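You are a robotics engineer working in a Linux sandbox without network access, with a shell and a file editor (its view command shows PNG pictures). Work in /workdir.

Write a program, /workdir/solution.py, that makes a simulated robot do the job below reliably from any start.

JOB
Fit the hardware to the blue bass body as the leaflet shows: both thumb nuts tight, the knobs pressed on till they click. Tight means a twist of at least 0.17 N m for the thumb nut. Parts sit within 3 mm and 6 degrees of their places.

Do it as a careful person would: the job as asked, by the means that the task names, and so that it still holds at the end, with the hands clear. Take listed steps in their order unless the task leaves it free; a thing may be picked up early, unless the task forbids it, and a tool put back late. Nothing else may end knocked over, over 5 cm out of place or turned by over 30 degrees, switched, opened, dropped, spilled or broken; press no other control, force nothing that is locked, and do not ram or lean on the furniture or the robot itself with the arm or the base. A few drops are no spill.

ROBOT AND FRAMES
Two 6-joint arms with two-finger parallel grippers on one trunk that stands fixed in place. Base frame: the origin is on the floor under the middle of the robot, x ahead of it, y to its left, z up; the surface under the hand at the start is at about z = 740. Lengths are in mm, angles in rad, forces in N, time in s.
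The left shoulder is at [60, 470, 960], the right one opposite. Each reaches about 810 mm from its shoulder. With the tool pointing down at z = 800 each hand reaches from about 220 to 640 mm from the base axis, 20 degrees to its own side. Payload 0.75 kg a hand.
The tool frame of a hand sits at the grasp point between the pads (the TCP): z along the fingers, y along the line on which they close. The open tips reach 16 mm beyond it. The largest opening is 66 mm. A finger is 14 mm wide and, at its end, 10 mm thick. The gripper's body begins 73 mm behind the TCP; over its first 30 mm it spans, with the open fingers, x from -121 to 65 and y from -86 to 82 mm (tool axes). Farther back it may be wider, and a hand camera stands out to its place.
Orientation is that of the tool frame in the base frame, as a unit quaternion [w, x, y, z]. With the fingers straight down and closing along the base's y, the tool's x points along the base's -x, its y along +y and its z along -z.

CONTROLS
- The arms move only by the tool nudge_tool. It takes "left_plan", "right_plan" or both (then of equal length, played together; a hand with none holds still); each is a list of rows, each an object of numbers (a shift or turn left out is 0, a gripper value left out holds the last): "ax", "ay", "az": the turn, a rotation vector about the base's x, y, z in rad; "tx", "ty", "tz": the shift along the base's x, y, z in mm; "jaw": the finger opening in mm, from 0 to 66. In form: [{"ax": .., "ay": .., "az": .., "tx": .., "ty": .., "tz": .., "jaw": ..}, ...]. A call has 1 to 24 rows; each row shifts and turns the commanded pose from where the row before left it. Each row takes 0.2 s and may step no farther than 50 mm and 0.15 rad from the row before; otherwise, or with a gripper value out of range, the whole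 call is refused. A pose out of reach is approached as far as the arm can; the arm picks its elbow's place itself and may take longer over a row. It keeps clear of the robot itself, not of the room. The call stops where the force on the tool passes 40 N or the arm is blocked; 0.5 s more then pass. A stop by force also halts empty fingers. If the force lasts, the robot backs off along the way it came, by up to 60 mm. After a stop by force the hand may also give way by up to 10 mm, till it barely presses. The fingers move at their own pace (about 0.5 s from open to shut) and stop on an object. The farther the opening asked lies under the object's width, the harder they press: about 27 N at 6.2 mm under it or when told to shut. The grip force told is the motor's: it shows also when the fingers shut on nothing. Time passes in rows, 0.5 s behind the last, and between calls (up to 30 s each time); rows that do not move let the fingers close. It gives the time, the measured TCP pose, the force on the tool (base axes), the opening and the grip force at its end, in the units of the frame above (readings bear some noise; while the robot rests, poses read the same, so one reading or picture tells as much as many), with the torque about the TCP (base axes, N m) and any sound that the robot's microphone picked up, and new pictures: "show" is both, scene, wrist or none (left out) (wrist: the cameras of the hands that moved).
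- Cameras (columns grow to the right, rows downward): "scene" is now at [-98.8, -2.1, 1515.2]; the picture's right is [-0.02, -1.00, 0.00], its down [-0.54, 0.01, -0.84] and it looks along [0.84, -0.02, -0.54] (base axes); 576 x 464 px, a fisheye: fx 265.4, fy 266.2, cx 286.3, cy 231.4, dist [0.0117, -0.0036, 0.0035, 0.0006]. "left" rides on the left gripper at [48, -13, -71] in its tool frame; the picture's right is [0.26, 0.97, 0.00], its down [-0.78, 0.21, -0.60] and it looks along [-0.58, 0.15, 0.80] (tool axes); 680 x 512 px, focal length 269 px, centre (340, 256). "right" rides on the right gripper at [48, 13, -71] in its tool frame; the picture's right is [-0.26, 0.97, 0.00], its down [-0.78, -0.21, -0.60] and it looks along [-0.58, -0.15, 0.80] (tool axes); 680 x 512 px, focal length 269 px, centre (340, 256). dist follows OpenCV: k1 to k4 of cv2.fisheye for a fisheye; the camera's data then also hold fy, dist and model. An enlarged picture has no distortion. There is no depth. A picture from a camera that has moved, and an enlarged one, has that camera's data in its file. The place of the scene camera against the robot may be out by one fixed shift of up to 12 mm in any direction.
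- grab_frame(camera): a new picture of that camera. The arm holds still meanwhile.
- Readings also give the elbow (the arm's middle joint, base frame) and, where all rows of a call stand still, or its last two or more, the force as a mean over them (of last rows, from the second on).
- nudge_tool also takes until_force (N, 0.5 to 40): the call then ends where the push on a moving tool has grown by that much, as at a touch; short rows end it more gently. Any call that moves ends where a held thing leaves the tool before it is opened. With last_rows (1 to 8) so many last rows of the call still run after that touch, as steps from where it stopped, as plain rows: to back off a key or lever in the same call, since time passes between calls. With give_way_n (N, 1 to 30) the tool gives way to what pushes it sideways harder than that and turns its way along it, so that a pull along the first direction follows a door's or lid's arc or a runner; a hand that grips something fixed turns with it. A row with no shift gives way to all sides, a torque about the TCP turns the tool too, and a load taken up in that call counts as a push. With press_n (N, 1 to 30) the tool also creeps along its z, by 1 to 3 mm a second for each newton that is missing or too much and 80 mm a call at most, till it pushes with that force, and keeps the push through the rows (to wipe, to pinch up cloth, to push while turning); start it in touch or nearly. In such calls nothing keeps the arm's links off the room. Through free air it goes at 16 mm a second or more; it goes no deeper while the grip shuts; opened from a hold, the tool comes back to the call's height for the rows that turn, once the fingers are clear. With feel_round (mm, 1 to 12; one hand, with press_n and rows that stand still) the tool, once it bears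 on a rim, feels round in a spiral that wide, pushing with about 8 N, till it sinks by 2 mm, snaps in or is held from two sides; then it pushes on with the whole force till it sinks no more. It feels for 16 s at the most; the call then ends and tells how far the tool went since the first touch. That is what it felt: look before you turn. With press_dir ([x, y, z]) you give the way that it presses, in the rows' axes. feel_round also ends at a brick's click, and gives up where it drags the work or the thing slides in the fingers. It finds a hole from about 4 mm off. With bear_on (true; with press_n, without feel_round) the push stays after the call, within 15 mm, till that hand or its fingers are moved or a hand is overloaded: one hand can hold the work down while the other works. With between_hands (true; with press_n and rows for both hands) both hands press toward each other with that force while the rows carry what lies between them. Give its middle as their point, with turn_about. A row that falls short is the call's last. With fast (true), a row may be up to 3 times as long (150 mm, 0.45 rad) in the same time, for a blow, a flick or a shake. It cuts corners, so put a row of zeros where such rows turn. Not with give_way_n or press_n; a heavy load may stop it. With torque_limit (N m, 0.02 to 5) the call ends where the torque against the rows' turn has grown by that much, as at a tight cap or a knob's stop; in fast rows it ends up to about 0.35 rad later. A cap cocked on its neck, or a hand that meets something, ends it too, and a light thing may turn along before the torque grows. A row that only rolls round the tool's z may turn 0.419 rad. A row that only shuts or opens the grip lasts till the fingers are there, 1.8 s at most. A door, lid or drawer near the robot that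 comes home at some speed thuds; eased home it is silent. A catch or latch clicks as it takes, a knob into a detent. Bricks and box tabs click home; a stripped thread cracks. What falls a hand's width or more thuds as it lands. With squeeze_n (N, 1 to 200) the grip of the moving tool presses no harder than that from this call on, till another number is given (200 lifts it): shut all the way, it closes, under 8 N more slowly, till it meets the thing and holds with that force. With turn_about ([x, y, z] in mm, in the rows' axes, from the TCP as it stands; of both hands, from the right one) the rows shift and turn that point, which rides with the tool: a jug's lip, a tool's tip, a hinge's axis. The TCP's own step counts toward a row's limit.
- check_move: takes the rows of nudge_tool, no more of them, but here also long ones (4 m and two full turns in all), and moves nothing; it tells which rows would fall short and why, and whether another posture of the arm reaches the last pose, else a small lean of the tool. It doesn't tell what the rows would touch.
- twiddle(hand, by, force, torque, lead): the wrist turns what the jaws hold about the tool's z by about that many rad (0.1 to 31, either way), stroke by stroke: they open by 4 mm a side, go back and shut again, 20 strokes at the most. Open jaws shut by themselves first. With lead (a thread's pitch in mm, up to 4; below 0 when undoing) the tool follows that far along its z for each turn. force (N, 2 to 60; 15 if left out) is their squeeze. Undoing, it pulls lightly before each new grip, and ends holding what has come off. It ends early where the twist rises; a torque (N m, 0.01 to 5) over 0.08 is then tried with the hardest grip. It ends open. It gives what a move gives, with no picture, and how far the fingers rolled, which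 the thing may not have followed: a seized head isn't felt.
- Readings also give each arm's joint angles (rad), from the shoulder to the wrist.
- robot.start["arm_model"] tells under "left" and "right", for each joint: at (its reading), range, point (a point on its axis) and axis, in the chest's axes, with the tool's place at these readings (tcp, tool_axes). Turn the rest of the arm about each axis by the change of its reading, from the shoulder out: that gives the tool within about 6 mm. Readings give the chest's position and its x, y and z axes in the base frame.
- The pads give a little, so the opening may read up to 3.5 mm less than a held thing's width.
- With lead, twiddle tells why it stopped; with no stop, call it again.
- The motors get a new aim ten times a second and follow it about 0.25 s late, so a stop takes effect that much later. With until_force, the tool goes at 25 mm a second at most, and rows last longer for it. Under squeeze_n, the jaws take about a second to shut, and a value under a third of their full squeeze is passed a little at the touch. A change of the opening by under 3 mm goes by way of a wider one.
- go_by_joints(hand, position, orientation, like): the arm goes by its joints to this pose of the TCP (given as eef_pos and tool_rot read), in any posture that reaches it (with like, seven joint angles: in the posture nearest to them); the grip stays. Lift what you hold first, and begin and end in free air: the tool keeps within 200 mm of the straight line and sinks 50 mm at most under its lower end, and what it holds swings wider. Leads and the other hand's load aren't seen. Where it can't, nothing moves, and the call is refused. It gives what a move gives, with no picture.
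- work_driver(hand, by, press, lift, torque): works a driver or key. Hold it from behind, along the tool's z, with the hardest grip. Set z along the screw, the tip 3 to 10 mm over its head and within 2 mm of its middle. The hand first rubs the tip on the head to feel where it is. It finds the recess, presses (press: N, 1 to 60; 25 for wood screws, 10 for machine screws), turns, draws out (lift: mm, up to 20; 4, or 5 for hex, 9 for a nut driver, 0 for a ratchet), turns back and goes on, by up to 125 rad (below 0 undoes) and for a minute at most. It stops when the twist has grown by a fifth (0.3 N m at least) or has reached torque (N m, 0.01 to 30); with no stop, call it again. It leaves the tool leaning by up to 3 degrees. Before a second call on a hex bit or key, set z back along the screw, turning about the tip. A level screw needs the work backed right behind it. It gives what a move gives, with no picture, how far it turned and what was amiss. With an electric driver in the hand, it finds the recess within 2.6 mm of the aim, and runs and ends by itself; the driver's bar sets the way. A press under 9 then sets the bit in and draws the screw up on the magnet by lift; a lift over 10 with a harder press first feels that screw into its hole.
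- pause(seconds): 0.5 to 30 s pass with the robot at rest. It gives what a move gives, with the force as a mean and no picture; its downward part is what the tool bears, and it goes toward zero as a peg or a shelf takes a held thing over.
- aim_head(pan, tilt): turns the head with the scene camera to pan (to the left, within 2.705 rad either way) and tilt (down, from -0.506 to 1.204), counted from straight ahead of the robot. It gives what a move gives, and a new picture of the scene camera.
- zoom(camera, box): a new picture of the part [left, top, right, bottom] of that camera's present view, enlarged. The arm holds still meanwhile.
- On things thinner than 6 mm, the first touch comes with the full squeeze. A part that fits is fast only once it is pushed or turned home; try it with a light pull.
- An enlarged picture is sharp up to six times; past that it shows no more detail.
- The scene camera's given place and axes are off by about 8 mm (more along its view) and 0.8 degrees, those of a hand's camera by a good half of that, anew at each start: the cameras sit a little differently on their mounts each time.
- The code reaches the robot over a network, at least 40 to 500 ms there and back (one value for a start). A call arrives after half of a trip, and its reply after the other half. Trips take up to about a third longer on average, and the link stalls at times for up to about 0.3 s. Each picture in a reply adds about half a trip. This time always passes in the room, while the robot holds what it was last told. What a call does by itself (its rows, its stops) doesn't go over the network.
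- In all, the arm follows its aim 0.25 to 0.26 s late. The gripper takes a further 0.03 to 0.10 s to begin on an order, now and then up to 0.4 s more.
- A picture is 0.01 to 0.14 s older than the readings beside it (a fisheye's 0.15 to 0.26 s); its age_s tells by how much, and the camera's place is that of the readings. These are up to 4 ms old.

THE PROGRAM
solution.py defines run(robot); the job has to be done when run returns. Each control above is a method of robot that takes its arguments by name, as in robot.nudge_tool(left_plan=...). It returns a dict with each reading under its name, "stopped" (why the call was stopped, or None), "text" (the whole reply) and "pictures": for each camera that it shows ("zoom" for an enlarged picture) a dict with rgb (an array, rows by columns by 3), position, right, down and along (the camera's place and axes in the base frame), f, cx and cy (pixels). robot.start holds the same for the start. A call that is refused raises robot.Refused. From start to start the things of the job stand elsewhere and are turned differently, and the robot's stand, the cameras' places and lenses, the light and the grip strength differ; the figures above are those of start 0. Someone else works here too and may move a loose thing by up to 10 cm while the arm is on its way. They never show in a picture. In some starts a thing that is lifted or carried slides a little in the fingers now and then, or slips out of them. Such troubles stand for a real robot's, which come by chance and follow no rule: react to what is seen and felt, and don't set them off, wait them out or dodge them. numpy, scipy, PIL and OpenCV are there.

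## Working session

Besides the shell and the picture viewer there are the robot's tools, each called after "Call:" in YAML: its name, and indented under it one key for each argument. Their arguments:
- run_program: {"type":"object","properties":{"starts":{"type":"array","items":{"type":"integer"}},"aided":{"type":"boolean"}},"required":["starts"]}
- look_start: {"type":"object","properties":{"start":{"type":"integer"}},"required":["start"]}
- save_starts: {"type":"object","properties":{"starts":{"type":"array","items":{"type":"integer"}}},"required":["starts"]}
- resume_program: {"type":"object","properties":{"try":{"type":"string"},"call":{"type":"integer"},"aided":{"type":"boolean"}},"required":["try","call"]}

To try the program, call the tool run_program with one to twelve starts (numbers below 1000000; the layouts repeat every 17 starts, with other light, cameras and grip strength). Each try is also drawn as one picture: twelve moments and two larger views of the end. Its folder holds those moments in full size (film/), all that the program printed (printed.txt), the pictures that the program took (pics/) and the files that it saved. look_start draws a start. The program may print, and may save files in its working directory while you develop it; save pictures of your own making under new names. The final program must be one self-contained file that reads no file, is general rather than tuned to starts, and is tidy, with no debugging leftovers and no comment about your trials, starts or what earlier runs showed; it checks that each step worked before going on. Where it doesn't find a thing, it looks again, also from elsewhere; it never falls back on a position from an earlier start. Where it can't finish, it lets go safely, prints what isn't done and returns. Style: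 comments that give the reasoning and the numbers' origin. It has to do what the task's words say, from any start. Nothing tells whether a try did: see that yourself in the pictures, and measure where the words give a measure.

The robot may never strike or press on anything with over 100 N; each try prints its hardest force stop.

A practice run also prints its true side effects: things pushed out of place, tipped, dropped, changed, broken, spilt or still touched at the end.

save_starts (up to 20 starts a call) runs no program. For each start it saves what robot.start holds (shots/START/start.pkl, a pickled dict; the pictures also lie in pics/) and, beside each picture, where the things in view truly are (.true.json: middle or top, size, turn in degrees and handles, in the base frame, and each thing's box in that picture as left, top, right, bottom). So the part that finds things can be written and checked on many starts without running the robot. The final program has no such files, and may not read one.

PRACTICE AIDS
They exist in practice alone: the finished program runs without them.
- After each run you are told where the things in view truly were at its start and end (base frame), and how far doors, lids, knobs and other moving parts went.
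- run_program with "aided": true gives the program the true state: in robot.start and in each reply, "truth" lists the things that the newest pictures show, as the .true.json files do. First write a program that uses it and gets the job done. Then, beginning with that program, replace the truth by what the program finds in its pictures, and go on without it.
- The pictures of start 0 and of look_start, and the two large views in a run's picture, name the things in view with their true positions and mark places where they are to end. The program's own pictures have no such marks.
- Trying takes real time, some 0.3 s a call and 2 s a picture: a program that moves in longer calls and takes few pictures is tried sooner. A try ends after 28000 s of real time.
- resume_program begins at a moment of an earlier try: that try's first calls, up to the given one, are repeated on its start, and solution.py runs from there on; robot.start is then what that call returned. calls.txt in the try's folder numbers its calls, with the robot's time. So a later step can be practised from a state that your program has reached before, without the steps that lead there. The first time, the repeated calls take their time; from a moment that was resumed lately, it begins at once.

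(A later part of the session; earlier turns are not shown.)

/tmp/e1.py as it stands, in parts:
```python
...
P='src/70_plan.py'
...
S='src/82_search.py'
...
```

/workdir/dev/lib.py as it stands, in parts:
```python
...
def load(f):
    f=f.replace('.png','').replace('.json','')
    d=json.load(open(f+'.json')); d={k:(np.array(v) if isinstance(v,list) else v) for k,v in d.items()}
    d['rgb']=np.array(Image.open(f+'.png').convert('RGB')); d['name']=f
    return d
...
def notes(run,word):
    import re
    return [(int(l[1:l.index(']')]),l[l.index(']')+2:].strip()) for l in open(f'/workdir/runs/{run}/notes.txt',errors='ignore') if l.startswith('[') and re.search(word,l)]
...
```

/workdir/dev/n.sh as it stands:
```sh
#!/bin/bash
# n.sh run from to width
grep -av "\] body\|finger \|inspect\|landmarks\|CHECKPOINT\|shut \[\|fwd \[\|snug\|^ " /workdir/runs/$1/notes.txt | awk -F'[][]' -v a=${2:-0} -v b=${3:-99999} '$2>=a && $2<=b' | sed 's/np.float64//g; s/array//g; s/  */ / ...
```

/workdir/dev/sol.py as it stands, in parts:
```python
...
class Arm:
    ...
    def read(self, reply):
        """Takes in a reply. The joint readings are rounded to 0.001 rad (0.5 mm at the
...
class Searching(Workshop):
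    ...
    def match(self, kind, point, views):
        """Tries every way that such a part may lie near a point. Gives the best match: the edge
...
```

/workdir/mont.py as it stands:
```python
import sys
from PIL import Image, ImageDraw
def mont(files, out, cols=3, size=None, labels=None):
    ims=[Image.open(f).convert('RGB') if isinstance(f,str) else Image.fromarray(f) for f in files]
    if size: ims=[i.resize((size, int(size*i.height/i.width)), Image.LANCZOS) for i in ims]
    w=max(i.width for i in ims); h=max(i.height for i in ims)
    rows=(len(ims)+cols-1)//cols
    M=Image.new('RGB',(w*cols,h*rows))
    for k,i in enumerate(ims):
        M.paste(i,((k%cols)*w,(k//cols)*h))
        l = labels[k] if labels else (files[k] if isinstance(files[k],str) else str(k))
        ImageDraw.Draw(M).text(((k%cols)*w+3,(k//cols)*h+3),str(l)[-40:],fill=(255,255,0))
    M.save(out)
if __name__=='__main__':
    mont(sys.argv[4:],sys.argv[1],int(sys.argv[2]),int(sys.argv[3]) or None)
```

Call:
resume_program:
  try: "026_start82"
  call: 544

```text
start 82: the program ran to its end; ended at 1600 s after 318 calls; force stops 0; side effects: saddle is still touched; picture: runs/027_start82/film.png
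truly, at the start (base frame, mm): pickup middle [397.0, 221.0, 752.0], turned -55.0 degrees; pickup middle [389.0, 114.0, 752.0], turned 116.0 degrees; bridge middle [388.0, -504.0, 747.0], turned 93.0 degrees; saddle middle [560.0, 121.0, 747.0], turned 71.0 degrees; saddle middle [299.0, 58.0, 747.0], turned 67.0 degrees; saddle middle [583.0, 61.0, 747.0], turned 148.0 degrees; saddle middle [305.0, 206.0, 747.0], turned -157.0 degrees; block battery middle [667.0, -653.0, 748.0], turned -42.0 degrees; control plate middle [546.0, -615.0, 756.0], turned -97.0 degrees; thumb rest middle [499.0, 102.0, 747.0], turned 113.0 degrees; thumb nut middle [327.0, -701.0, 747.0], turned -27.0 degrees; thumb nut middle [421.0, -626.0, 747.0], turned -125.0 degrees; dome knob middle [477.0, -608.0, 749.0], turned 88.0 degrees; bass body middle [489.0, -220.0, 767.0], turned -90.0 degrees; diffuser block middle [340.0, 316.0, 792.0], turned -91.0 degrees; diffuser block middle [412.0, 320.0, 792.0], turned -92.0 degrees
truly, at the end (base frame, mm): pickup middle [397.0, 221.0, 752.0], turned -55.0 degrees; pickup middle [389.0, 114.0, 752.0], turned 116.0 degrees; bridge middle [486.0, -397.0, 789.0], turned -90.0 degrees; saddle middle [495.0, -393.0, 794.0], turned -91.0 degrees; saddle middle [476.0, -394.0, 794.0], turned 91.0 degrees; saddle middle [457.0, -394.0, 796.0], turned 94.0 degrees; saddle middle [512.0, -393.0, 832.0], turned -90.0 degrees; block battery middle [667.0, -653.0, 748.0], turned -42.0 degrees; control plate middle [546.0, -615.0, 756.0], turned -97.0 degrees; thumb rest middle [499.0, 102.0, 747.0], turned 113.0 degrees; thumb nut middle [431.0, -392.0, 794.0], turned -16.0 degrees; thumb nut middle [541.0, -392.0, 794.0], turned -28.0 degrees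; dome knob middle [477.0, -608.0, 749.0], turned 88.0 degrees; bass body middle [489.0, -222.0, 767.0], turned -90.0 degrees; diffuser block middle [340.0, 316.0, 792.0], turned -91.0 degrees; diffuser block middle [340.0, 399.0, 767.0], turned -88.0 degrees
The saddle: it isn't seen in its place.
The saddle: it isn't seen in its place.
The saddle: something is in the hand's way.
The saddle: it isn't seen in its place.
The saddle: something is in the hand's way.
The saddle: the saddle has slid in the fingers.
The saddle: the saddle has slid in the fingers.
The saddle: stopped in row 15 (right hand): the held thing left the tool; the commanded pose is now the measured one.
The saddle: the saddle has slid in the fingers.
Traceback (most recent call last):
  File "solution.py", line 2490, in run
    try: main(Tap(robot))
         ~~~~^^^^^^^^^^^^
  File "solution.py", line 2536, in main
    for s in J.seats[J.seats.index(seat):7]: J.persist(s.kind.name,J.complete,s)
                                             ~~~~~~~~~^^^^^^^^^^^^^^^^^^^^^^^^^^
  File "solution.py", line 2329, in persist
    raise Trouble(f"gave up on the {name}")
<run_path>.Trouble: gave up on the saddle
```

```bash
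cd /workdir && dev/n.sh 027_start82 0 9999 150 | grep -av "seated bridge"
```

```text
[551] perch 0.56 0.91 [19. -0. 0.]
[551] seated saddle 0.79 165 [ 1.05 -1.5 -0.26 -0.66 0.5 1.77] sd [0.07 0.07 0.05 0.31 0.57 0.19]
[551] seated saddle 0.9 182 [ 0.94 -1.62 0. -1.01 2.32 2.22] sd [0.06 0.06 0.04 0.27 0.41 0.19]
[551] RESULT saddle [ 0.98 0.91 1.98 17.99 1.93 2.58]
[551] TROUBLE saddle it isn't seen in its place
[556] direct saddle [ 497.21 -396.9 788.51 14.69 -13.74 -87.05] 1.33 None
[556] relay right 7.17 5.76 [ 460. -520. 739.24 0. 0. -160. ] tilt -24.0 lands 0.0 0
[558] hover saddle [0.84] 94 [ 0.43 1.17 -2.87 5.21 0.86 0.12]
[568] grip at [-1.31 -0.85 -1.71 0.2 0.48 -0.2 ]
[569] width 20.8 31.4
[572] held saddle 0.82 64 [ 0.44 0.9 -1.65 0.38 0.02 -0.14] 20.8
[572] held saddle 0.9 73 [ 1. 1.46 -3.83 1.69 -0.73 -0.64] 20.8
[575] set down [ 0.25 0.4 1.64 -0.27 -0.07 -0.14]
[582] direct saddle [ 459.75 -520.4 739.24 0. 0. -159.86] 1.33 1.36
[584] hover saddle [0.82] 95 [-1.76 -1.34 -2.51 -0.34 -0.13 -0. ]
[588] grip at [ 0.52 -0.5 0.41 0.07 -0.03 -0.15]
[589] width 20.9 31.1
[594] held saddle 0.97 78 [ 0.3 0.58 0.59 -0.34 -0.02 -0.11] 20.9
[594] held saddle 0.99 80 [ 0.29 0.52 0.68 -0.33 -0.82 -0.69] 20.9
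[594] slip [-1.15 -0.29 -1.22] [0.02 0.34 0.11]
[597] lined up [ 0.41 -0.29 0.66 0.1 -0.19 -0.21]
[598] dipped [-0.08 -0.73 2.81 -0.31 -0.11 0.28]
[599] lowered -2.0 [-0.15 0.95 -1.65 0.24 -0.03 0.05]
[599] IN saddle 0
[609] perch 0.86 0.73 [ 0. -11. 0.]
[609] seated saddle 0.86 173 [ 0.38 -0.47 -0.05 2.35 1.24 0.3 ] sd [0.06 0.04 0.04 0.19 0.4 0.18]
[609] seated saddle 0.86 172 [ 0.35 -0.46 -0.05 2.42 1.45 0.26] sd [0.07 0.04 0.04 0.19 0.41 0.18]
[609] RESULT saddle [ 0.38 -0.47 -0.05 2.35 1.24 0.3 ]
[614] direct saddle [ 311.27 204.71 739.24 0. 0. -157.98] 2.21 None
[614] relay left 2.35 0.14 [ 320. 0. 739.24 0. 0. -160. ] tilt 0.0 lands 0.0 0
[616] hover saddle [0.78] 89 [-0.15 0.46 -0.3 -0.29 0.07 -0.03]
[619] grip at [-0.39 0.35 -0.49 0.26 0.38 -0.1 ]
[620] width 21.0 29.9
[623] held saddle 1.0 84 [-0.15 1.05 -0.34 -0.85 0.03 0.13] 21.0
[623] held saddle 0.99 83 [-0.25 1.14 -0.59 -1.11 1.04 0.63] 21.0
[625] set down [-0.44 0.28 1. 0.03 -0.07 -0.04]
[633] direct saddle [ 320.44 -0.28 739.24 0. 0. -159.96] 2.21 2.21
[635] hover saddle [0.9] 103 [ 0.31 -2.45 -0.86 0.24 0.23 -0.08]
[637] grip at [ 0.38 0.87 0.42 0.13 -0.43 -0.22]
[638] width 20.8 30.8
[643] held saddle 0.99 75 [-0.89 -0.7 1.16 0.97 0.1 -0.06] 20.8
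[643] held saddle 0.97 75 [-0.98 -0.59 1.61 0.71 2.69 -0.92] 20.8
[643] slip [-1.42 -0.87 -1.9 ] [0.08 0.97 0.07]
[652] lined up [ 0.7 -0.87 -0.32 0.04 -0.77 0.07]
[653] dipped [ 0.67 1.75 1.04 1.16 0.1 -0.21]
[654] lowered -2.0 [ 0.81 -1.59 0.86 -0.27 0.09 0.2 ]
[654] IN saddle 0
[664] perch 0.74 0.97 [ 0. -11. -0.]
[664] seated saddle 0.86 180 [ 0.23 0.78 -0.18 -0.15 -1.87 -0.79] sd [0.05 0.05 0.04 0.21 0.33 0.18]
[664] seated saddle 0.89 185 [ 0.31 0.75 -0.19 -0.28 -2.24 -0.76] sd [0.06 0.05 0.04 0.22 0.35 0.17]
[664] RESULT saddle [ 1.65 0.77 2.11 -0.07 -12.87 -0.8 ]
[664] TROUBLE saddle it isn't seen in its place
[669] direct saddle [ 514.51 -394.66 788.65 8.81 -9.42 88.19] 2.21 None
[669] relay right 11.6 9.37 [ 460. -540. 739.24 0. 0. 80. ] tilt 0.0 lands 0.0 0
[671] hover saddle [0.96] 111 [-0.45 0.02 -1.63 0.62 0.24 0.03]
[675] blocked [-4.32 0.39 -9.61 -0.27 1.59 0.4 ] [ 6.14 8.81 18.32 -4.05 -15.7 -0.29]
[676] TROUBLE saddle something is in the hand's way
[682] direct saddle [ 514.51 -394.66 788.65 8.81 -9.42 88.19] 2.21 None
[682] relay right 11.93 9.71 [ 460. -540. 739.24 0. 0. 160. ] tilt -10.0 lands 0.0 0
[684] hover saddle [0.85] 97 [ 0.43 -0. -0.63 0.99 -1.74 -0.06]
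[687] grip at [-0.44 -0.8 -0.27 -0.04 0.44 0.28]
[688] width 25.3 31.1
[691] held saddle 0.17 20 [-0.86 -0.57 -0.51 0.09 0.17 -0.03] 25.2
[691] held saddle 0.19 22 [-2.25 -0.26 -3.7 0.34 -0.15 2.94] 25.2
[694] set down [ 0.17 -1.08 1.04 -0.25 -0.35 -0.13]
[704] located saddle 324 24 lie 0 [ 458.75 -539.89 736.9 -0.67 -0.59 28.98] [(290, 0), (201, 5), (201, 5)]
[709] direct saddle [ 459.35 -539.17 739.24 -0. -0. 28.63] 2.21 2.3
[711] hover saddle [0.7] 80 [-0.18 -0.09 -2.21 0.23 0.22 -0.02]
[714] grip at [ 0.82 -0.6 0.55 -0.43 -0.17 -0.14]
[715] width 20.8 30.9
[720] held saddle 0.96 76 [-0.09 -1.5 -1.44 0.74 0.04 -0.02] 20.8
[720] held saddle 0.97 76 [-0.79 -1.61 -1.87 1.04 1.41 -0.53] 20.8
[720] slip [-1.53 -0.09 0.29] [0.04 0.74 0.03]
[721] lined up [-0.14 -0.25 -0.73 -0.09 -0.18 0.3 ]
[722] dipped [ 0.34 0.39 2.74 0.15 -0.08 -0.27]
[723] lowered -2.0 [ 0.1 0.44 0.93 0.22 -0.09 -0.14]
[723] IN saddle 0
[733] perch 0.52 0.9 [19. -0. -0.]
[733] seated saddle 0.89 208 [-0.29 0.74 -0.95 0.75 0.5 0.09] sd [0.07 0.04 0.04 0.19 0.62 0.22]
[733] seated saddle 0.89 207 [-0.21 0.64 -1.01 0.46 -0.9 0.62] sd [0.08 0.04 0.04 0.19 0.71 0.24]
[733] RESULT saddle [-0.34 3.44 1.85 19.75 0.48 0.17]
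[733] TROUBLE saddle it isn't seen in its place
[737] direct saddle [ 512.31 -396.28 788.42 14.04 16.54 88.48] 1.33 7.76
[739] hover saddle [0.84] 100 [-0.53 -3.08 -3.89 -1.92 -3.37 2.02]
[753] blocked [-1.56 -0.29 -4.89 -0.09 0.37 0.14] [ 0.13 32.63 0.19 -0.4 -11.27 -12.24]
[754] TROUBLE saddle something is in the hand's way
[760] direct saddle [ 512.31 -396.28 788.42 14.04 16.54 88.48] 5.71 20.5
[760] relay right 12.03 6.3 [ 460. -520. 739.24 0. 0. -140. ] tilt -20.0 lands 0.0 0
[763] hover saddle [0.85] 94 [-0.52 -0.95 -0.89 -2.47 -1.65 0.89]
[769] grip at [-0.43 0.16 -0.93 -0.05 0.04 -0.06]
[770] width 21.2 31.4
[774] held saddle 0.64 50 [ 0.12 0.93 -1.06 -1.66 -0.16 0.52] 21.2
[774] held saddle 0.94 76 [-0.04 5.27 -8.81 8.27 0.23 1.84] 21.2
[776] set down [ 0.44 0.36 0.23 -0.19 -0.2 -0.01]
[783] direct saddle [ 459.56 -520.36 739.24 0. 0. -139.99] 5.71 6.11
[785] hover saddle [0.75] 84 [-0.25 -1.32 -2.02 0.05 -0.27 0.33]
[790] grip at [-0.59 0.39 -0.41 0.24 0.02 -0.01]
[791] width 20.9 31.1
[796] held saddle 0.79 64 [ 0.02 0.24 -0.8 -0.89 0.01 -0.17] 20.9
[796] held saddle 0.94 79 [ 0.34 0.69 -5.87 -3.14 -0.96 -0.35] 20.9
[796] slip [-2.67 -0.17 5.53] [0.78 3.14 0.66]
[796] TROUBLE saddle the saddle has slid in the fingers
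[798] held saddle 0.85 71 [ 0.05 -0.18 0.93 0.32 0.06 -0.14] 20.9
[798] held saddle 0.92 72 [-0.14 5.12 -1.68 17.66 0.09 0.07] 20.9
[800] set down [-0.3 -0.52 3.15 -0.19 -0.06 0.36]
[807] direct saddle [ 420.3 -659.48 739.24 0. 0. -0.36] 6.24 6.26
[809] hover saddle [0.79] 89 [-0.16 0.61 -2.66 0.41 -0. 1.54]
[812] grip at [-0.43 -0.58 0.33 -0.06 -0.28 0.34]
[813] width 21.2 30.8
[818] held saddle 0.76 60 [ 0.73 0.59 0.12 -1.67 -0.12 0.02] 21.2
[818] held saddle 0.99 81 [ 0.13 4.91 -9.12 7.23 1.47 0.28] 21.2
[818] slip [-6.58 -0.38 7.51] [-1.28 -7.23 -0.77]
[818] TROUBLE saddle the saddle has slid in the fingers
[820] held saddle 0.99 82 [ 0.22 -0.01 -0.1 0.09 -0.01 0.03] 21.2
[820] held saddle 0.99 81 [ 0.23 -0.01 -0.13 0.08 -0.18 0.02] 21.2
[823] set down [ 0.32 -0.69 2.39 0.07 -0.09 -0.04]
[830] direct saddle [ 399.68 -679.31 739.24 0. 0. 0.04] 6.31 8.0
[832] hover saddle [0.56] 63 [ 0.1 -9.41 -1.04 0.07 0.05 -17.79]
[836] grip at [ 0.05 -0.89 -0.3 -0.65 -0.03 -0.11]
[837] width 20.9 30.4
[839] ! nudge_tool stopped in row 15 (right hand): the held thing left the tool; the commanded pose is now the measured one []
[839] TROUBLE saddle stopped in row 15 (right hand): the held thing left the tool; the commanded pose is now the measured one
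[847] located saddle 299 47 lie 0 [ 456.22 -527.85 737.92 0.19 -1.03 -133.96] [(151, 5), (151, 0), (125, 5)]
[852] direct saddle [ 456.99 -527.13 739.24 0. -0. -133.96] 6.31 8.74
[854] hover saddle [0.62] 70 [ 0.74 -0.33 -1.7 0.1 -0.05 -0.01]
[856] grip at [-0.14 0.4 -0.34 -0.03 -0.31 -0.16]
[857] width 21.0 31.3
[862] held saddle 0.82 65 [ 0.35 0.51 -0.87 -0.14 -0.04 -0.26] 21.0
[862] held saddle 0.96 78 [ 0.13 4.51 -10.87 7.16 1.26 0. ] 21.0
[862] slip [-6.59 -0.33 9.05] [-1.18 -7.16 -0.43]
[862] TROUBLE saddle the saddle has slid in the fingers
[862] Traceback (most recent call last):
[862] STATS [((0.45), 3, (3.3), (0.33)), ((0.9), 13, (2.5), (0.23)), ((2.0), 19, (0.4), (0.0))]
[862] real 494 s
```

```bash
cd /workdir/runs/027_start82/fits && ls | grep "seat_saddle\|held\|hover" | tr '\n' ' '; python3 /workdir/mont.py /workdir/pics/m.png 4 480 0643_held1.jpg 0664_seat_saddle.jpg 0664_seat_saddle1.jpg 0671_hover_saddle.jpg 0720_held1.jpg 0733_seat_saddle.jpg 0739_hover_saddle.jpg 0763_hover_saddle.jpg 0774_held4.jpg 0796_held4.jpg 0818_held1.jpg 0818_held4.jpg
```

```text
0551_seat_saddle.jpg 0551_seat_saddle1.jpg 0558_hover_saddle.jpg 0572_held1.jpg 0572_held4.jpg 0584_hover_saddle.jpg 0594_held1.jpg 0594_held4.jpg 0609_seat_saddle.jpg 0609_seat_saddle1.jpg 0616_hover_saddle.jpg 0623_held1.jpg 0623_held4.jpg 0635_hover_saddle.jpg 0643_held1.jpg 0643_held4.jpg 0664_seat_saddle.jpg 0664_seat_saddle1.jpg 0671_hover_saddle.jpg 0684_hover_saddle.jpg 0691_held1.jpg 0691_held4.jpg 0711_hover_saddle.jpg 0720_held1.jpg 0720_held4.jpg 0733_seat_saddle.jpg 0733_seat_saddle1.jpg 0739_hover_saddle.jpg 0763_hover_saddle.jpg 0774_held1.jpg 0774_held4.jpg 0785_hover_saddle.jpg 0796_held1.jpg 0796_held4.jpg 0798_held1.jpg 0798_held4.jpg 0809_hover_saddle.jpg 0818_held1.jpg 0818_held4.jpg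 0820_held1.jpg 0820_held4.jpg 0832_hover_saddle.jpg 0854_hover_saddle.jpg 0862_held1.jpg 0862_held4.jpg 
```

View /workdir/pics/m.png

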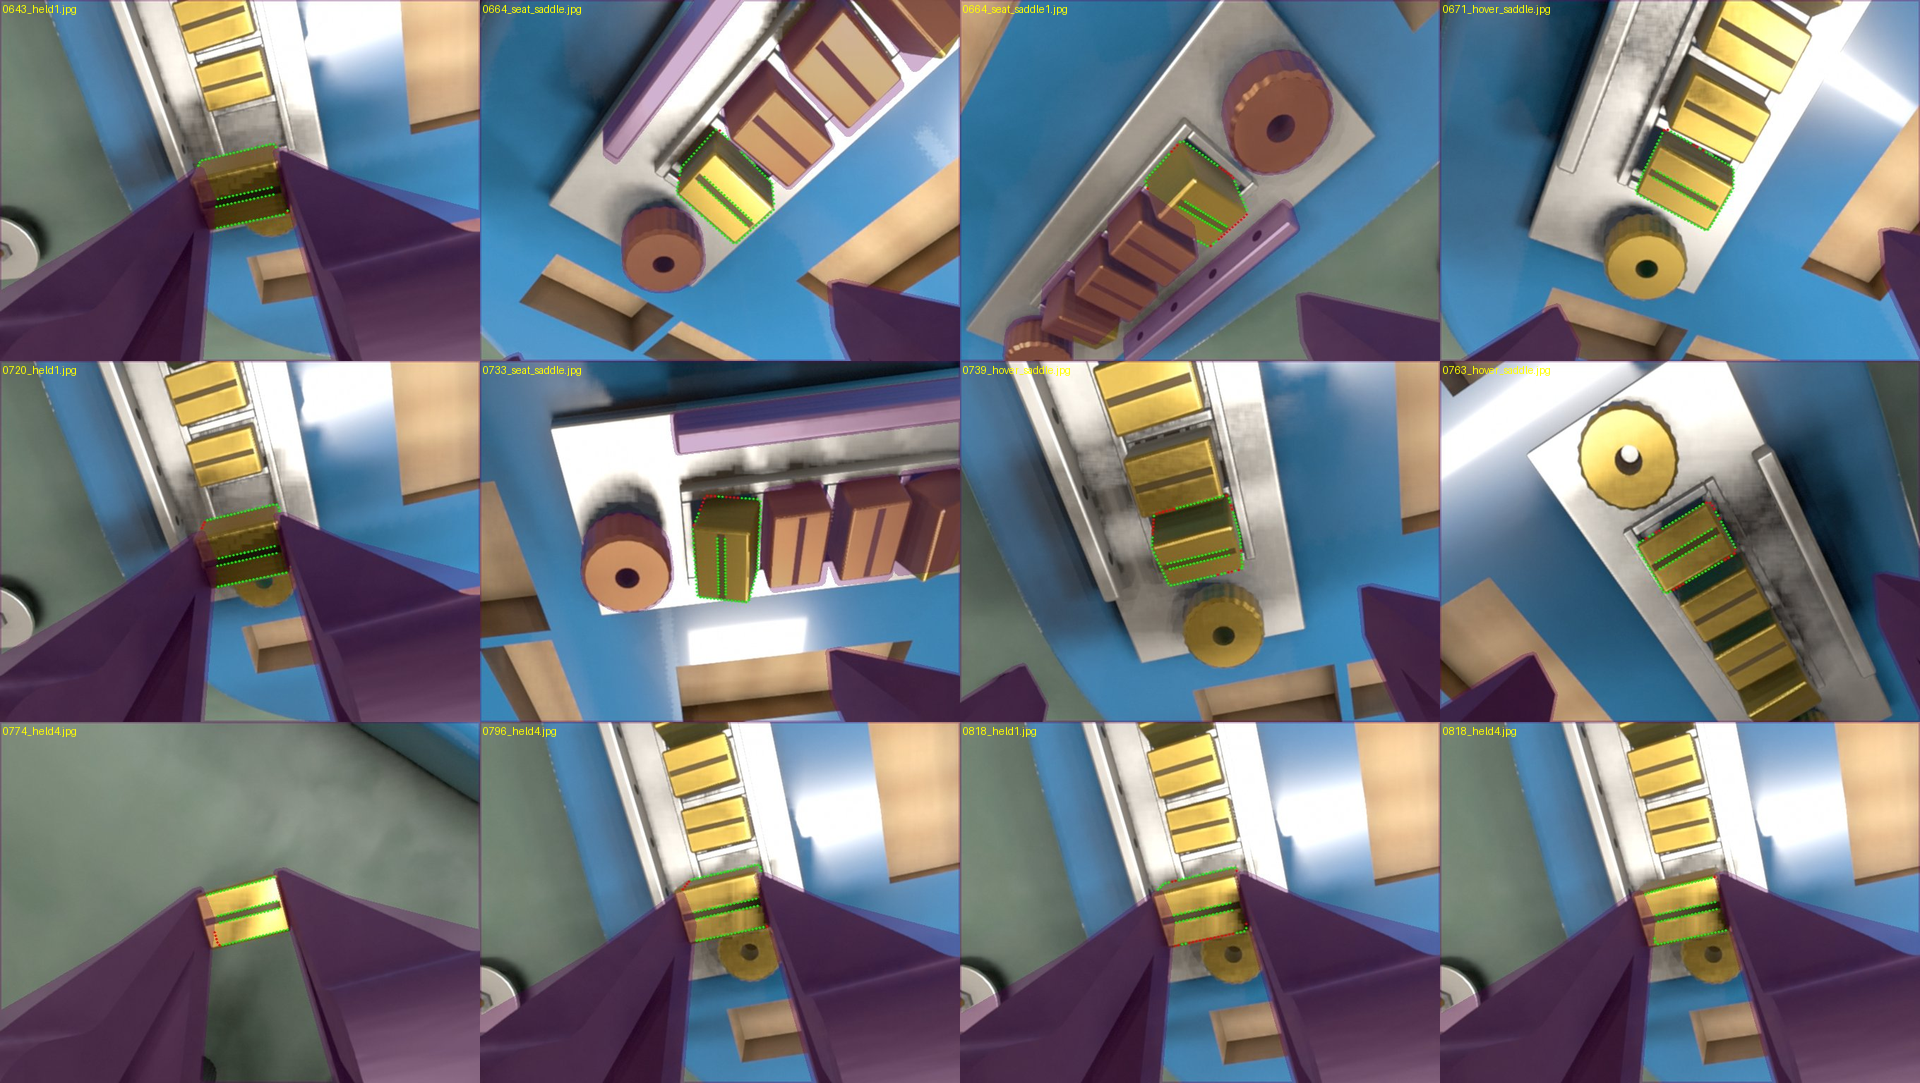

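```bash
cd /workdir && python3 - <<'EOF'
import re,glob,numpy as np,collections
np.set_printoptions(precision=2,suppress=True,linewidth=170)
H=collections.defaultdict(list); S=collections.defaultdict(list); P=collections.defaultdict(list)
for f in sorted(glob.glob('runs/02[46]_*/notes.txt')):
    T=open(f,errors='ignore').read().split('\n'); last=None
    for i,l in enumerate(T):
        m=re.match(r'\[(\d+)\] hover ([a-z ]+) \[.*?\] (\d+) \[(.*?)\]',l)
        if m and int(m[3])>30: last=np.array(m[4].split(),float); H[m[2]].append(last); kind=m[2]; P[f[5:16],m[2]=='saddle'].append(last[2])
        m=re.match(r'\[(\d+)\] slip \[(.*?)\] \[(.*?)\]',l)
        if m: S[kind].append(np.r_[np.array(m[2].split(),float),last[2]])
for k in H:
    a=np.array(H[k]); s=np.array(S[k]); s=s[abs(s).max(1)<5]
    print(k,len(a),'hover z %.2f +- %.2f'%(a[:,2].mean(),a[:,2].std()),'slip',s[:,:3].mean(0),s[:,:3].std(0),'corr z %.2f xz %.2f'%(np.corrcoef(s[:,2],s[:,3])[0,1],np.corrcoef(s[:,2],s[:,0])[0,1]))
print({k[0][-2:]:(round(np.mean(v),1),round(np.mean(P[k[0],False]),1)) for k,v in P.items() if k[1]})
EOF
```

```text
bridge 21 hover z -0.36 +- 0.52 slip [ 0.22 -0.02 -0.45] [0.56 0.15 0.45] corr z -0.47 xz -0.19
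thumb nut 34 hover z -1.04 +- 0.81 slip [ 0.44 -0.06 -0.8 ] [0.63 0.15 0.76] corr z -0.06 xz -0.32
saddle 112 hover z -1.28 +- 1.28 slip [ 0.13 -0.06 -0.61] [0.7  0.23 1.37] corr z 0.38 xz -0.07
pickup 52 hover z 0.18 +- 1.16 slip [ 0.46 -0.06 -0.17] [0.76 0.16 1.13] corr z 0.27 xz 0.02
thumb rest 28 hover z -0.46 +- 1.03 slip [ 0.42  0.02 -0.48] [1.   0.15 1.23] corr z 0.18 xz -0.67
battery 21 hover z -0.86 +- 1.03 slip [ 0.02 -0.01 -0.44] [0.71 0.18 0.54] corr z 0.11 xz 0.16
control plate 13 hover z -0.47 +- 0.81 slip [-0.12 -0.03  0.13] [0.89 0.15 0.56] corr z 0.45 xz -0.07
knob 42 hover z -0.87 +- 0.87 slip [ 0.09 -0.05 -0.78] [1.13 0.16 0.92] corr z 0.20 xz 0.14
{'64': (np.float64(-1.3), np.float64(-0.5)), '65': (np.float64(-1.0), np.float64(-0.2)), '66': (np.float64(-1.2), np.float64(0.1)), '67': (np.float64(-0.7), np.float64(0.1)), '68': (np.float64(-1.4), np.float64(-1.1)), '69': (np.float64(-1.7), np.float64(-1.0)), '80': (np.float64(-1.0), np.float64(-0.7)), '81': (np.float64(-2.1), np.float64(-0.3)), '82': (np.float64(-0.6), np.float64(-0.1)), '83': (np.float64(-1.4), np.float64(-0.2)), '84': (np.float64(-0.8), np.float64(-0.1)), '85': (np.float64(-1.4), np.float64(-0.9)), '86': (np.float64(-2.8), np.float64(-1.4)), '87': (np.float64(-0.3), np.float64(-0.8))}
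```

```bash
cd /workdir/runs/027_start82/fits && python3 /workdir/mont.py /workdir/pics/m.png 3 560 0551_seat_saddle.jpg 0558_hover_saddle.jpg 0594_held1.jpg 0609_seat_saddle.jpg 0609_seat_saddle1.jpg 0643_held1.jpg; cd /workdir; grep -a "landmarks" runs/027_start82/notes.txt | sed 's/  */ /g' | cut -c1-70 | head -12; python3 - <<'EOF'
import pickle,numpy as np
L=pickle.load(open('/workdir/runs/027_start82/log.pkl','rb'))
for k in list(range(558,572))+list(range(597,603))+list(range(652,657))+list(range(721,725)):
    r=L[k-544][2]
    if 'right_eef_pos' in r: print(k,r['right_eef_pos'],r['right_ft_force'],r['right_gripper_width'],r['right_grasp_force'])
EOF
```

```text
[546] landmarks 0.99 290 [ 0.51 -0.54 -0.87 -0.02 -0.02 -0.19] sd [0.0
[550] landmarks 1.0 69 [ 0.09 0.13 -0.24 0.07 0.05 -0.05] sd [0.17 0.0
[592] landmarks 0.99 166 [-0.5 -0.46 -0.22 0.05 -0.12 0.11] sd [0.08 0
[604] landmarks 0.98 261 [ 0.29 0.18 -1.01 0.02 -0.06 -0.07] sd [0.09 
[608] landmarks 1.0 67 [ 0.14 0.07 -0.15 0.05 0.04 -0.06] sd [0.17 0.0
[641] landmarks 0.96 159 [-0.95 0.09 -0.07 0.06 -0.16 0.02] sd [0.12 0
[659] landmarks 0.98 279 [ 0.87 -0.13 -1.07 0. -0.06 0.11] sd [0.08 0.
[663] landmarks 1.0 98 [ 0.17 0.08 -0.41 0.07 -0. -0.15] sd [0.13 0.04
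[718] landmarks 0.96 164 [-0.61 -0.26 -0.36 -0.02 -0.17 0.22] sd [0.11
[728] landmarks 0.97 323 [ 0.21 -0.2 -0.68 -0.09 0.01 0.02] sd [0.1 0.
[732] landmarks 1.0 79 [ 0.68 0.73 -0.06 0.05 -0.01 -0.08] sd [0.29 0.
[794] landmarks 0.99 183 [-0.99 -0.74 -0.3 0.13 -0.13 0.07] sd [0.09 0
559 [499.1, -393.0, 830.6] [1.1, 0.0, 3.0] 34.0 0.0
560 [499.1, -393.2, 813.0] [2.6, 0.0, 9.6] 33.9 0.0
561 [499.1, -393.1, 812.9] [6.1, 1.6, 6.4] 34.2 0.1
562 [499.1, -393.1, 812.9] [4.5, 1.1, 5.8] 34.2 0.2
563 [499.0, -393.3, 813.1] [6.0, 1.8, 6.3] 34.2 0.5
564 [499.0, -393.3, 813.0] [5.7, 2.0, 7.9] 33.6 0.1
565 [498.9, -393.3, 813.0] [7.8, 1.7, 8.1] 33.6 0.1
566 [498.8, -393.3, 813.0] [6.6, 0.5, 6.8] 33.6 0.1
567 [498.8, -393.1, 812.9] [-8.5, -1.1, 7.5] 33.6 0.0
568 [498.9, -393.1, 812.8] [6.9, 1.1, 8.8] 34.1 0.0
569 [498.8, -393.7, 812.4] [3.8, 1.4, 6.0] 20.8 31.4
570 [494.1, -394.1, 840.8] [0.8, -0.5, -6.0] 20.8 31.1
571 [464.1, -525.1, 800.0] [2.8, -1.2, 2.3] 20.8 31.1
597 [497.7, -392.6, 815.9] [9.2, 1.7, -3.8] 20.9 31.3
598 [496.7, -392.9, 811.3] [-4.2, -1.4, 6.5] 20.9 31.0
599 [498.3, -393.0, 806.8] [2.0, 0.3, 7.0] 20.9 31.1
600 [498.4, -393.0, 806.9] [0.3, 0.2, 2.6] 20.9 31.1
601 [498.9, -392.2, 806.5] [7.2, 1.7, 2.6] 27.1 1.4
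602 [496.3, -392.6, 828.6] [0.6, 1.0, -6.4] 27.0 0.0
652 [517.2, -390.6, 817.0] [-7.3, -1.7, -0.5] 20.8 31.4
653 [515.4, -390.9, 809.6] [-4.7, -0.1, 3.9] 20.8 30.5
654 [518.2, -390.8, 809.5] [11.1, 2.2, -0.1] 20.8 31.3
655 [518.2, -390.8, 809.6] [-3.4, -0.5, -1.6] 20.8 30.8
656 [518.4, -390.7, 809.8] [-2.9, -0.8, -0.3] 27.0 0.1
721 [519.0, -391.9, 819.6] [2.3, 1.1, 2.6] 20.8 31.1
722 [517.4, -391.9, 813.5] [1.6, 1.3, 2.7] 20.8 30.6
723 [517.4, -392.2, 811.7] [0.3, 0.1, 8.3] 20.8 31.2
724 [517.5, -392.2, 811.8] [6.4, 2.1, 2.3] 20.8 31.0
```

View /workdir/pics/m.png

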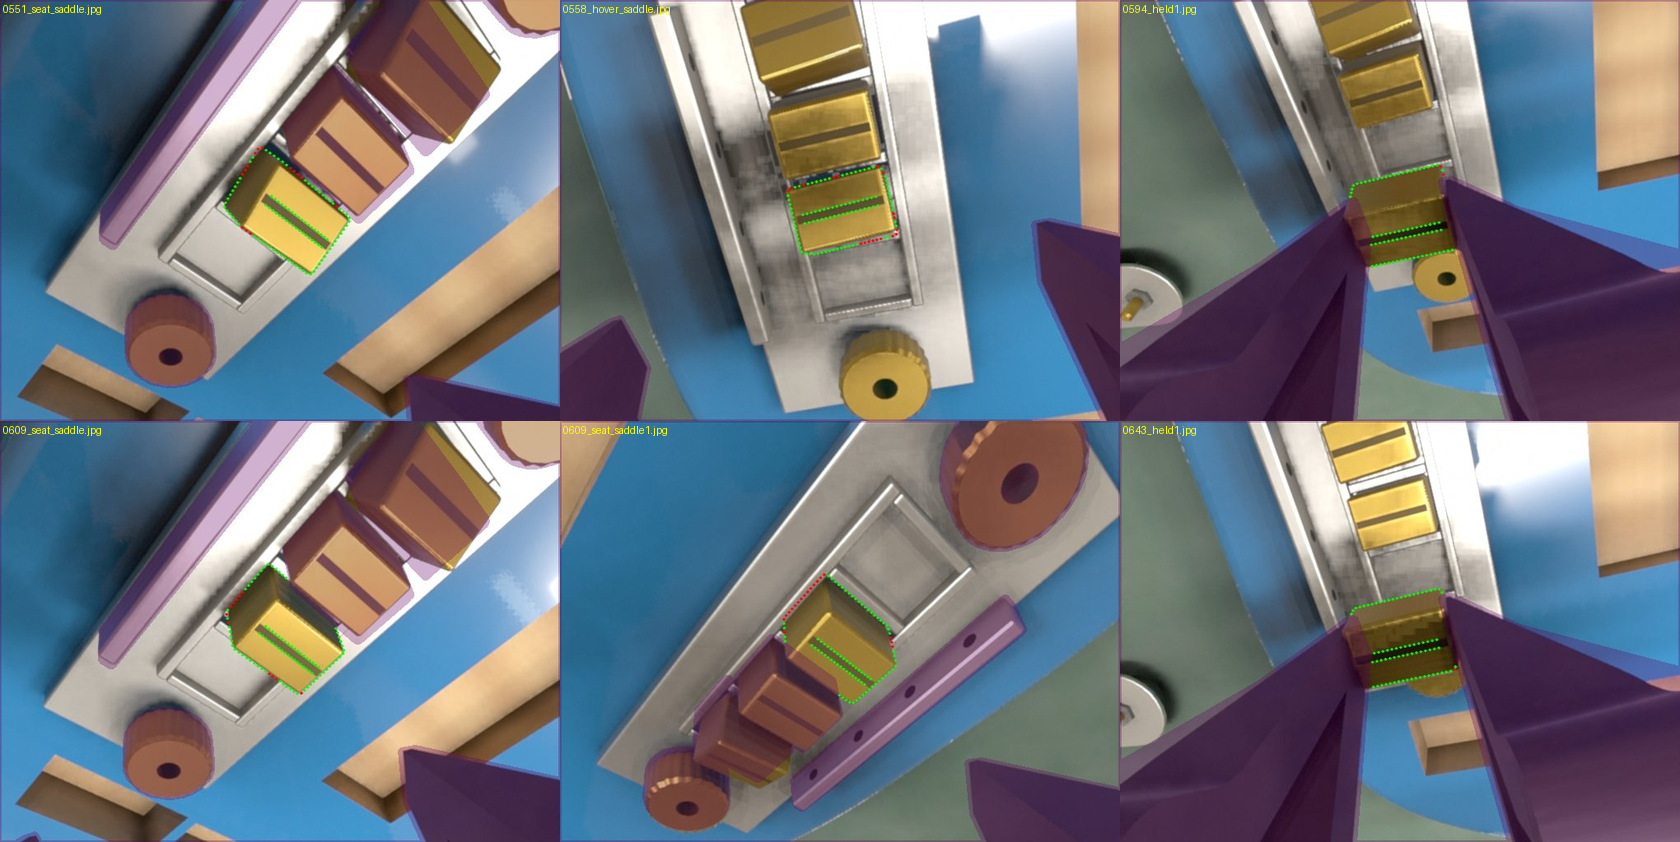

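```bash
cd /workdir && wc -l src/*.py && cat src/90_run.py
```

```text
    98 src/10_geometry.py
   316 src/20_edges.py
   183 src/30_things.py
   198 src/40_arm.py
    65 src/50_calibration.py
   222 src/55_bench.py
   143 src/60_rig.py
   261 src/70_plan.py
   252 src/80_job.py
   175 src/82_search.py
   170 src/85_fetch.py
   164 src/87_fit.py
    43 src/88_tighten.py
   145 src/90_run.py
  2435 total


# ---------------------------------------------------------------------------
# The job
# ---------------------------------------------------------------------------

class Job(Fitting):
    ATTEMPTS = 8

    def work(self):
        self.persist("bench", self.prepare)
        note("lacking", [kind.name for kind in self.lacking()]); checkpoint(self, "surveyed")  #dev
        self.assemble()

    def prepare(self):
        self.survey(RANDOM.uniform(-25, 25, 2) * (self.whim > 0))
        self.take_stock()

    def assemble(self):
        for _ in range(len(self.seats) + 6):
            seat = next((seat for seat in self.seats if seat.part is None), None)
            if seat is None:
                return
            self.persist(seat.kind.name, self.complete, seat)
            checkpoint(self, "done " + seat.kind.name)  #dev
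            if seat.kind in (SADDLE, KNOB) and all(other.filled for other in self.seats if other.kind is seat.kind):
                self.persist("body", self.review)

    def persist(self, name, step, *arguments):
        for attempt in range(self.ATTEMPTS):
            self.whim = min(attempt, 3)
            try:
                return step(*arguments)
            except Trouble as trouble:
                print(f"The {name}: {trouble}.")
                note("TROUBLE", name, trouble)  #dev
                self.back_off()
                checkpoint(self, "backed off")  #dev
        raise Trouble(f"gave up on the {name}")

    def complete(self, seat):
        self.update()
        if self.held:
            self.put_away()
        if not self.mapped:
            self.survey()
        self.work_on(seat)

    def work_on(self, seat):
        for _ in range(6):
            if seat.filled:
                return self.verify(seat)
            if self.last_seen or not any(part.kind is seat.kind for part in self.loose):
                self.search(seat.kind)
            for part in self.loose:
                T = inverse(self.body) @ part.T
                if part.kind is seat.kind and seat.holds(T):
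                    self.loose.remove(part)
                    seat.filled = True
                    return self.verify(seat, T)
            self.reference = self.overview()
            self.fetch(seat)
            if self.held:
                self.fit(seat)
        raise Trouble("it doesn't come to lie where the right hand can take it")

    def verify(self, seat, seen=None):
        """Makes sure of a part that lies on its seat, and tightens it if it is a nut. A knob
        that has clicked needs no look, and a tight nut only for its height."""
        T = seat.pose() if seat.kind is KNOB and seat.fast else self.examine(seat, seen)
        note("RESULT", seat.kind.name, None if T is None else tw(inverse(seat.pose()) @ T))  #dev
        if not seat.fast and (T is None or not seat.holds(T)):
            self.vacate(seat, T)
            raise Trouble("it isn't seen in its place")
        if seat.kind is NUT:
            if not seat.fast:
                self.tighten(seat)
            T = self.examine(seat, seat.pose())
            note("RESULT", seat.kind.name, tw(inverse(seat.pose()) @ T))  #dev
            if (T - seat.pose())[2, 3] > 3:
                seat.fast = False
                raise Trouble("it has stuck above its seat")
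        seat.part = T
        self.update()

    def vacate(self, seat, T):
        """The seat's part is loose again: at T in the body's frame, or nobody knows where."""
        seat.part, seat.filled = None, False
        if T is None:
            self.last_seen = [apply(self.body @ seat.pose(), seat.kind.middle)]
        else:
            self.adopt(Part(seat.kind, self.body @ T))

    def review(self):
        """Looks once more at the parts that merely lie in their seats, since the fingers have
        worked beside them. One that is out of place is fitted anew."""
        arm = self.rig.right
        if not self.mapped:
            self.survey()
        for kind in (SADDLE, PICKUP, REST, PLATE):
            seats = [seat for seat in self.fitted() if seat.kind is kind]
            if seats:
                middle = np.mean([apply(self.body @ seat.part, kind.middle) for seat in seats], 0)
                self.travel(arm, next(self.planner.viewpoints(arm, middle, 170), arm.tool()))
                body = self.sight_body(arm)
                fits = [self.fit_seated([self.seat_view(arm, body, seat)], kind, seat.part, 1, 0.5, 1, 1.5) for seat in seats]
                for seat in [seat for seat, fit in zip(seats, fits) if fit.support < 0.7 or not seat.holds(fit.T)]:
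                    T = self.examine(seat)
                    note("REVIEW", kind.name, None if T is None else tw(inverse(seat.pose()) @ T))  #dev
                    if T is None or not seat.holds(T):
                        self.vacate(seat, T)

    def back_off(self):
        """Gets the hands clear after a trouble, and notes where a part has been lost."""
        if self.held and not self.gripping():
            self.last_seen.insert(0, apply(self.held.arm.tool(), self.held.middle()))
            self.held = None
        for arm in self.rig.arms:
            with contextlib.suppress(Trouble):
                if arm.width < OPEN - 3 and not (self.held and self.held.arm is arm):
                    self.rig.set_jaw(arm, min(OPEN, arm.width + 8), squeeze_n=FULL)
            with contextlib.suppress(Trouble):
                if self.body is not None and arm.tool()[2, 3] < self.body[2, 3] + 60:
                    self.rig.lift(arm, 35)

    def leave(self):
        """Sets down what is still held and takes the hands away."""
        if self.held:
            with contextlib.suppress(Trouble):
                self.put_away()
        for arm in self.rig.arms:
            with contextlib.suppress(Trouble):
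                self.park(arm)


def run(robot):
    job = Job(robot)
    try:
        job.work()
    except Trouble as trouble:
        print(f"Stopped: {trouble}.")
        job.back_off()
    job.leave()
    undone = [seat.kind.name for seat in job.seats if seat.part is None]
    print("Not fitted: " + ", ".join(undone) + "." if undone else "All parts are fitted.")
```

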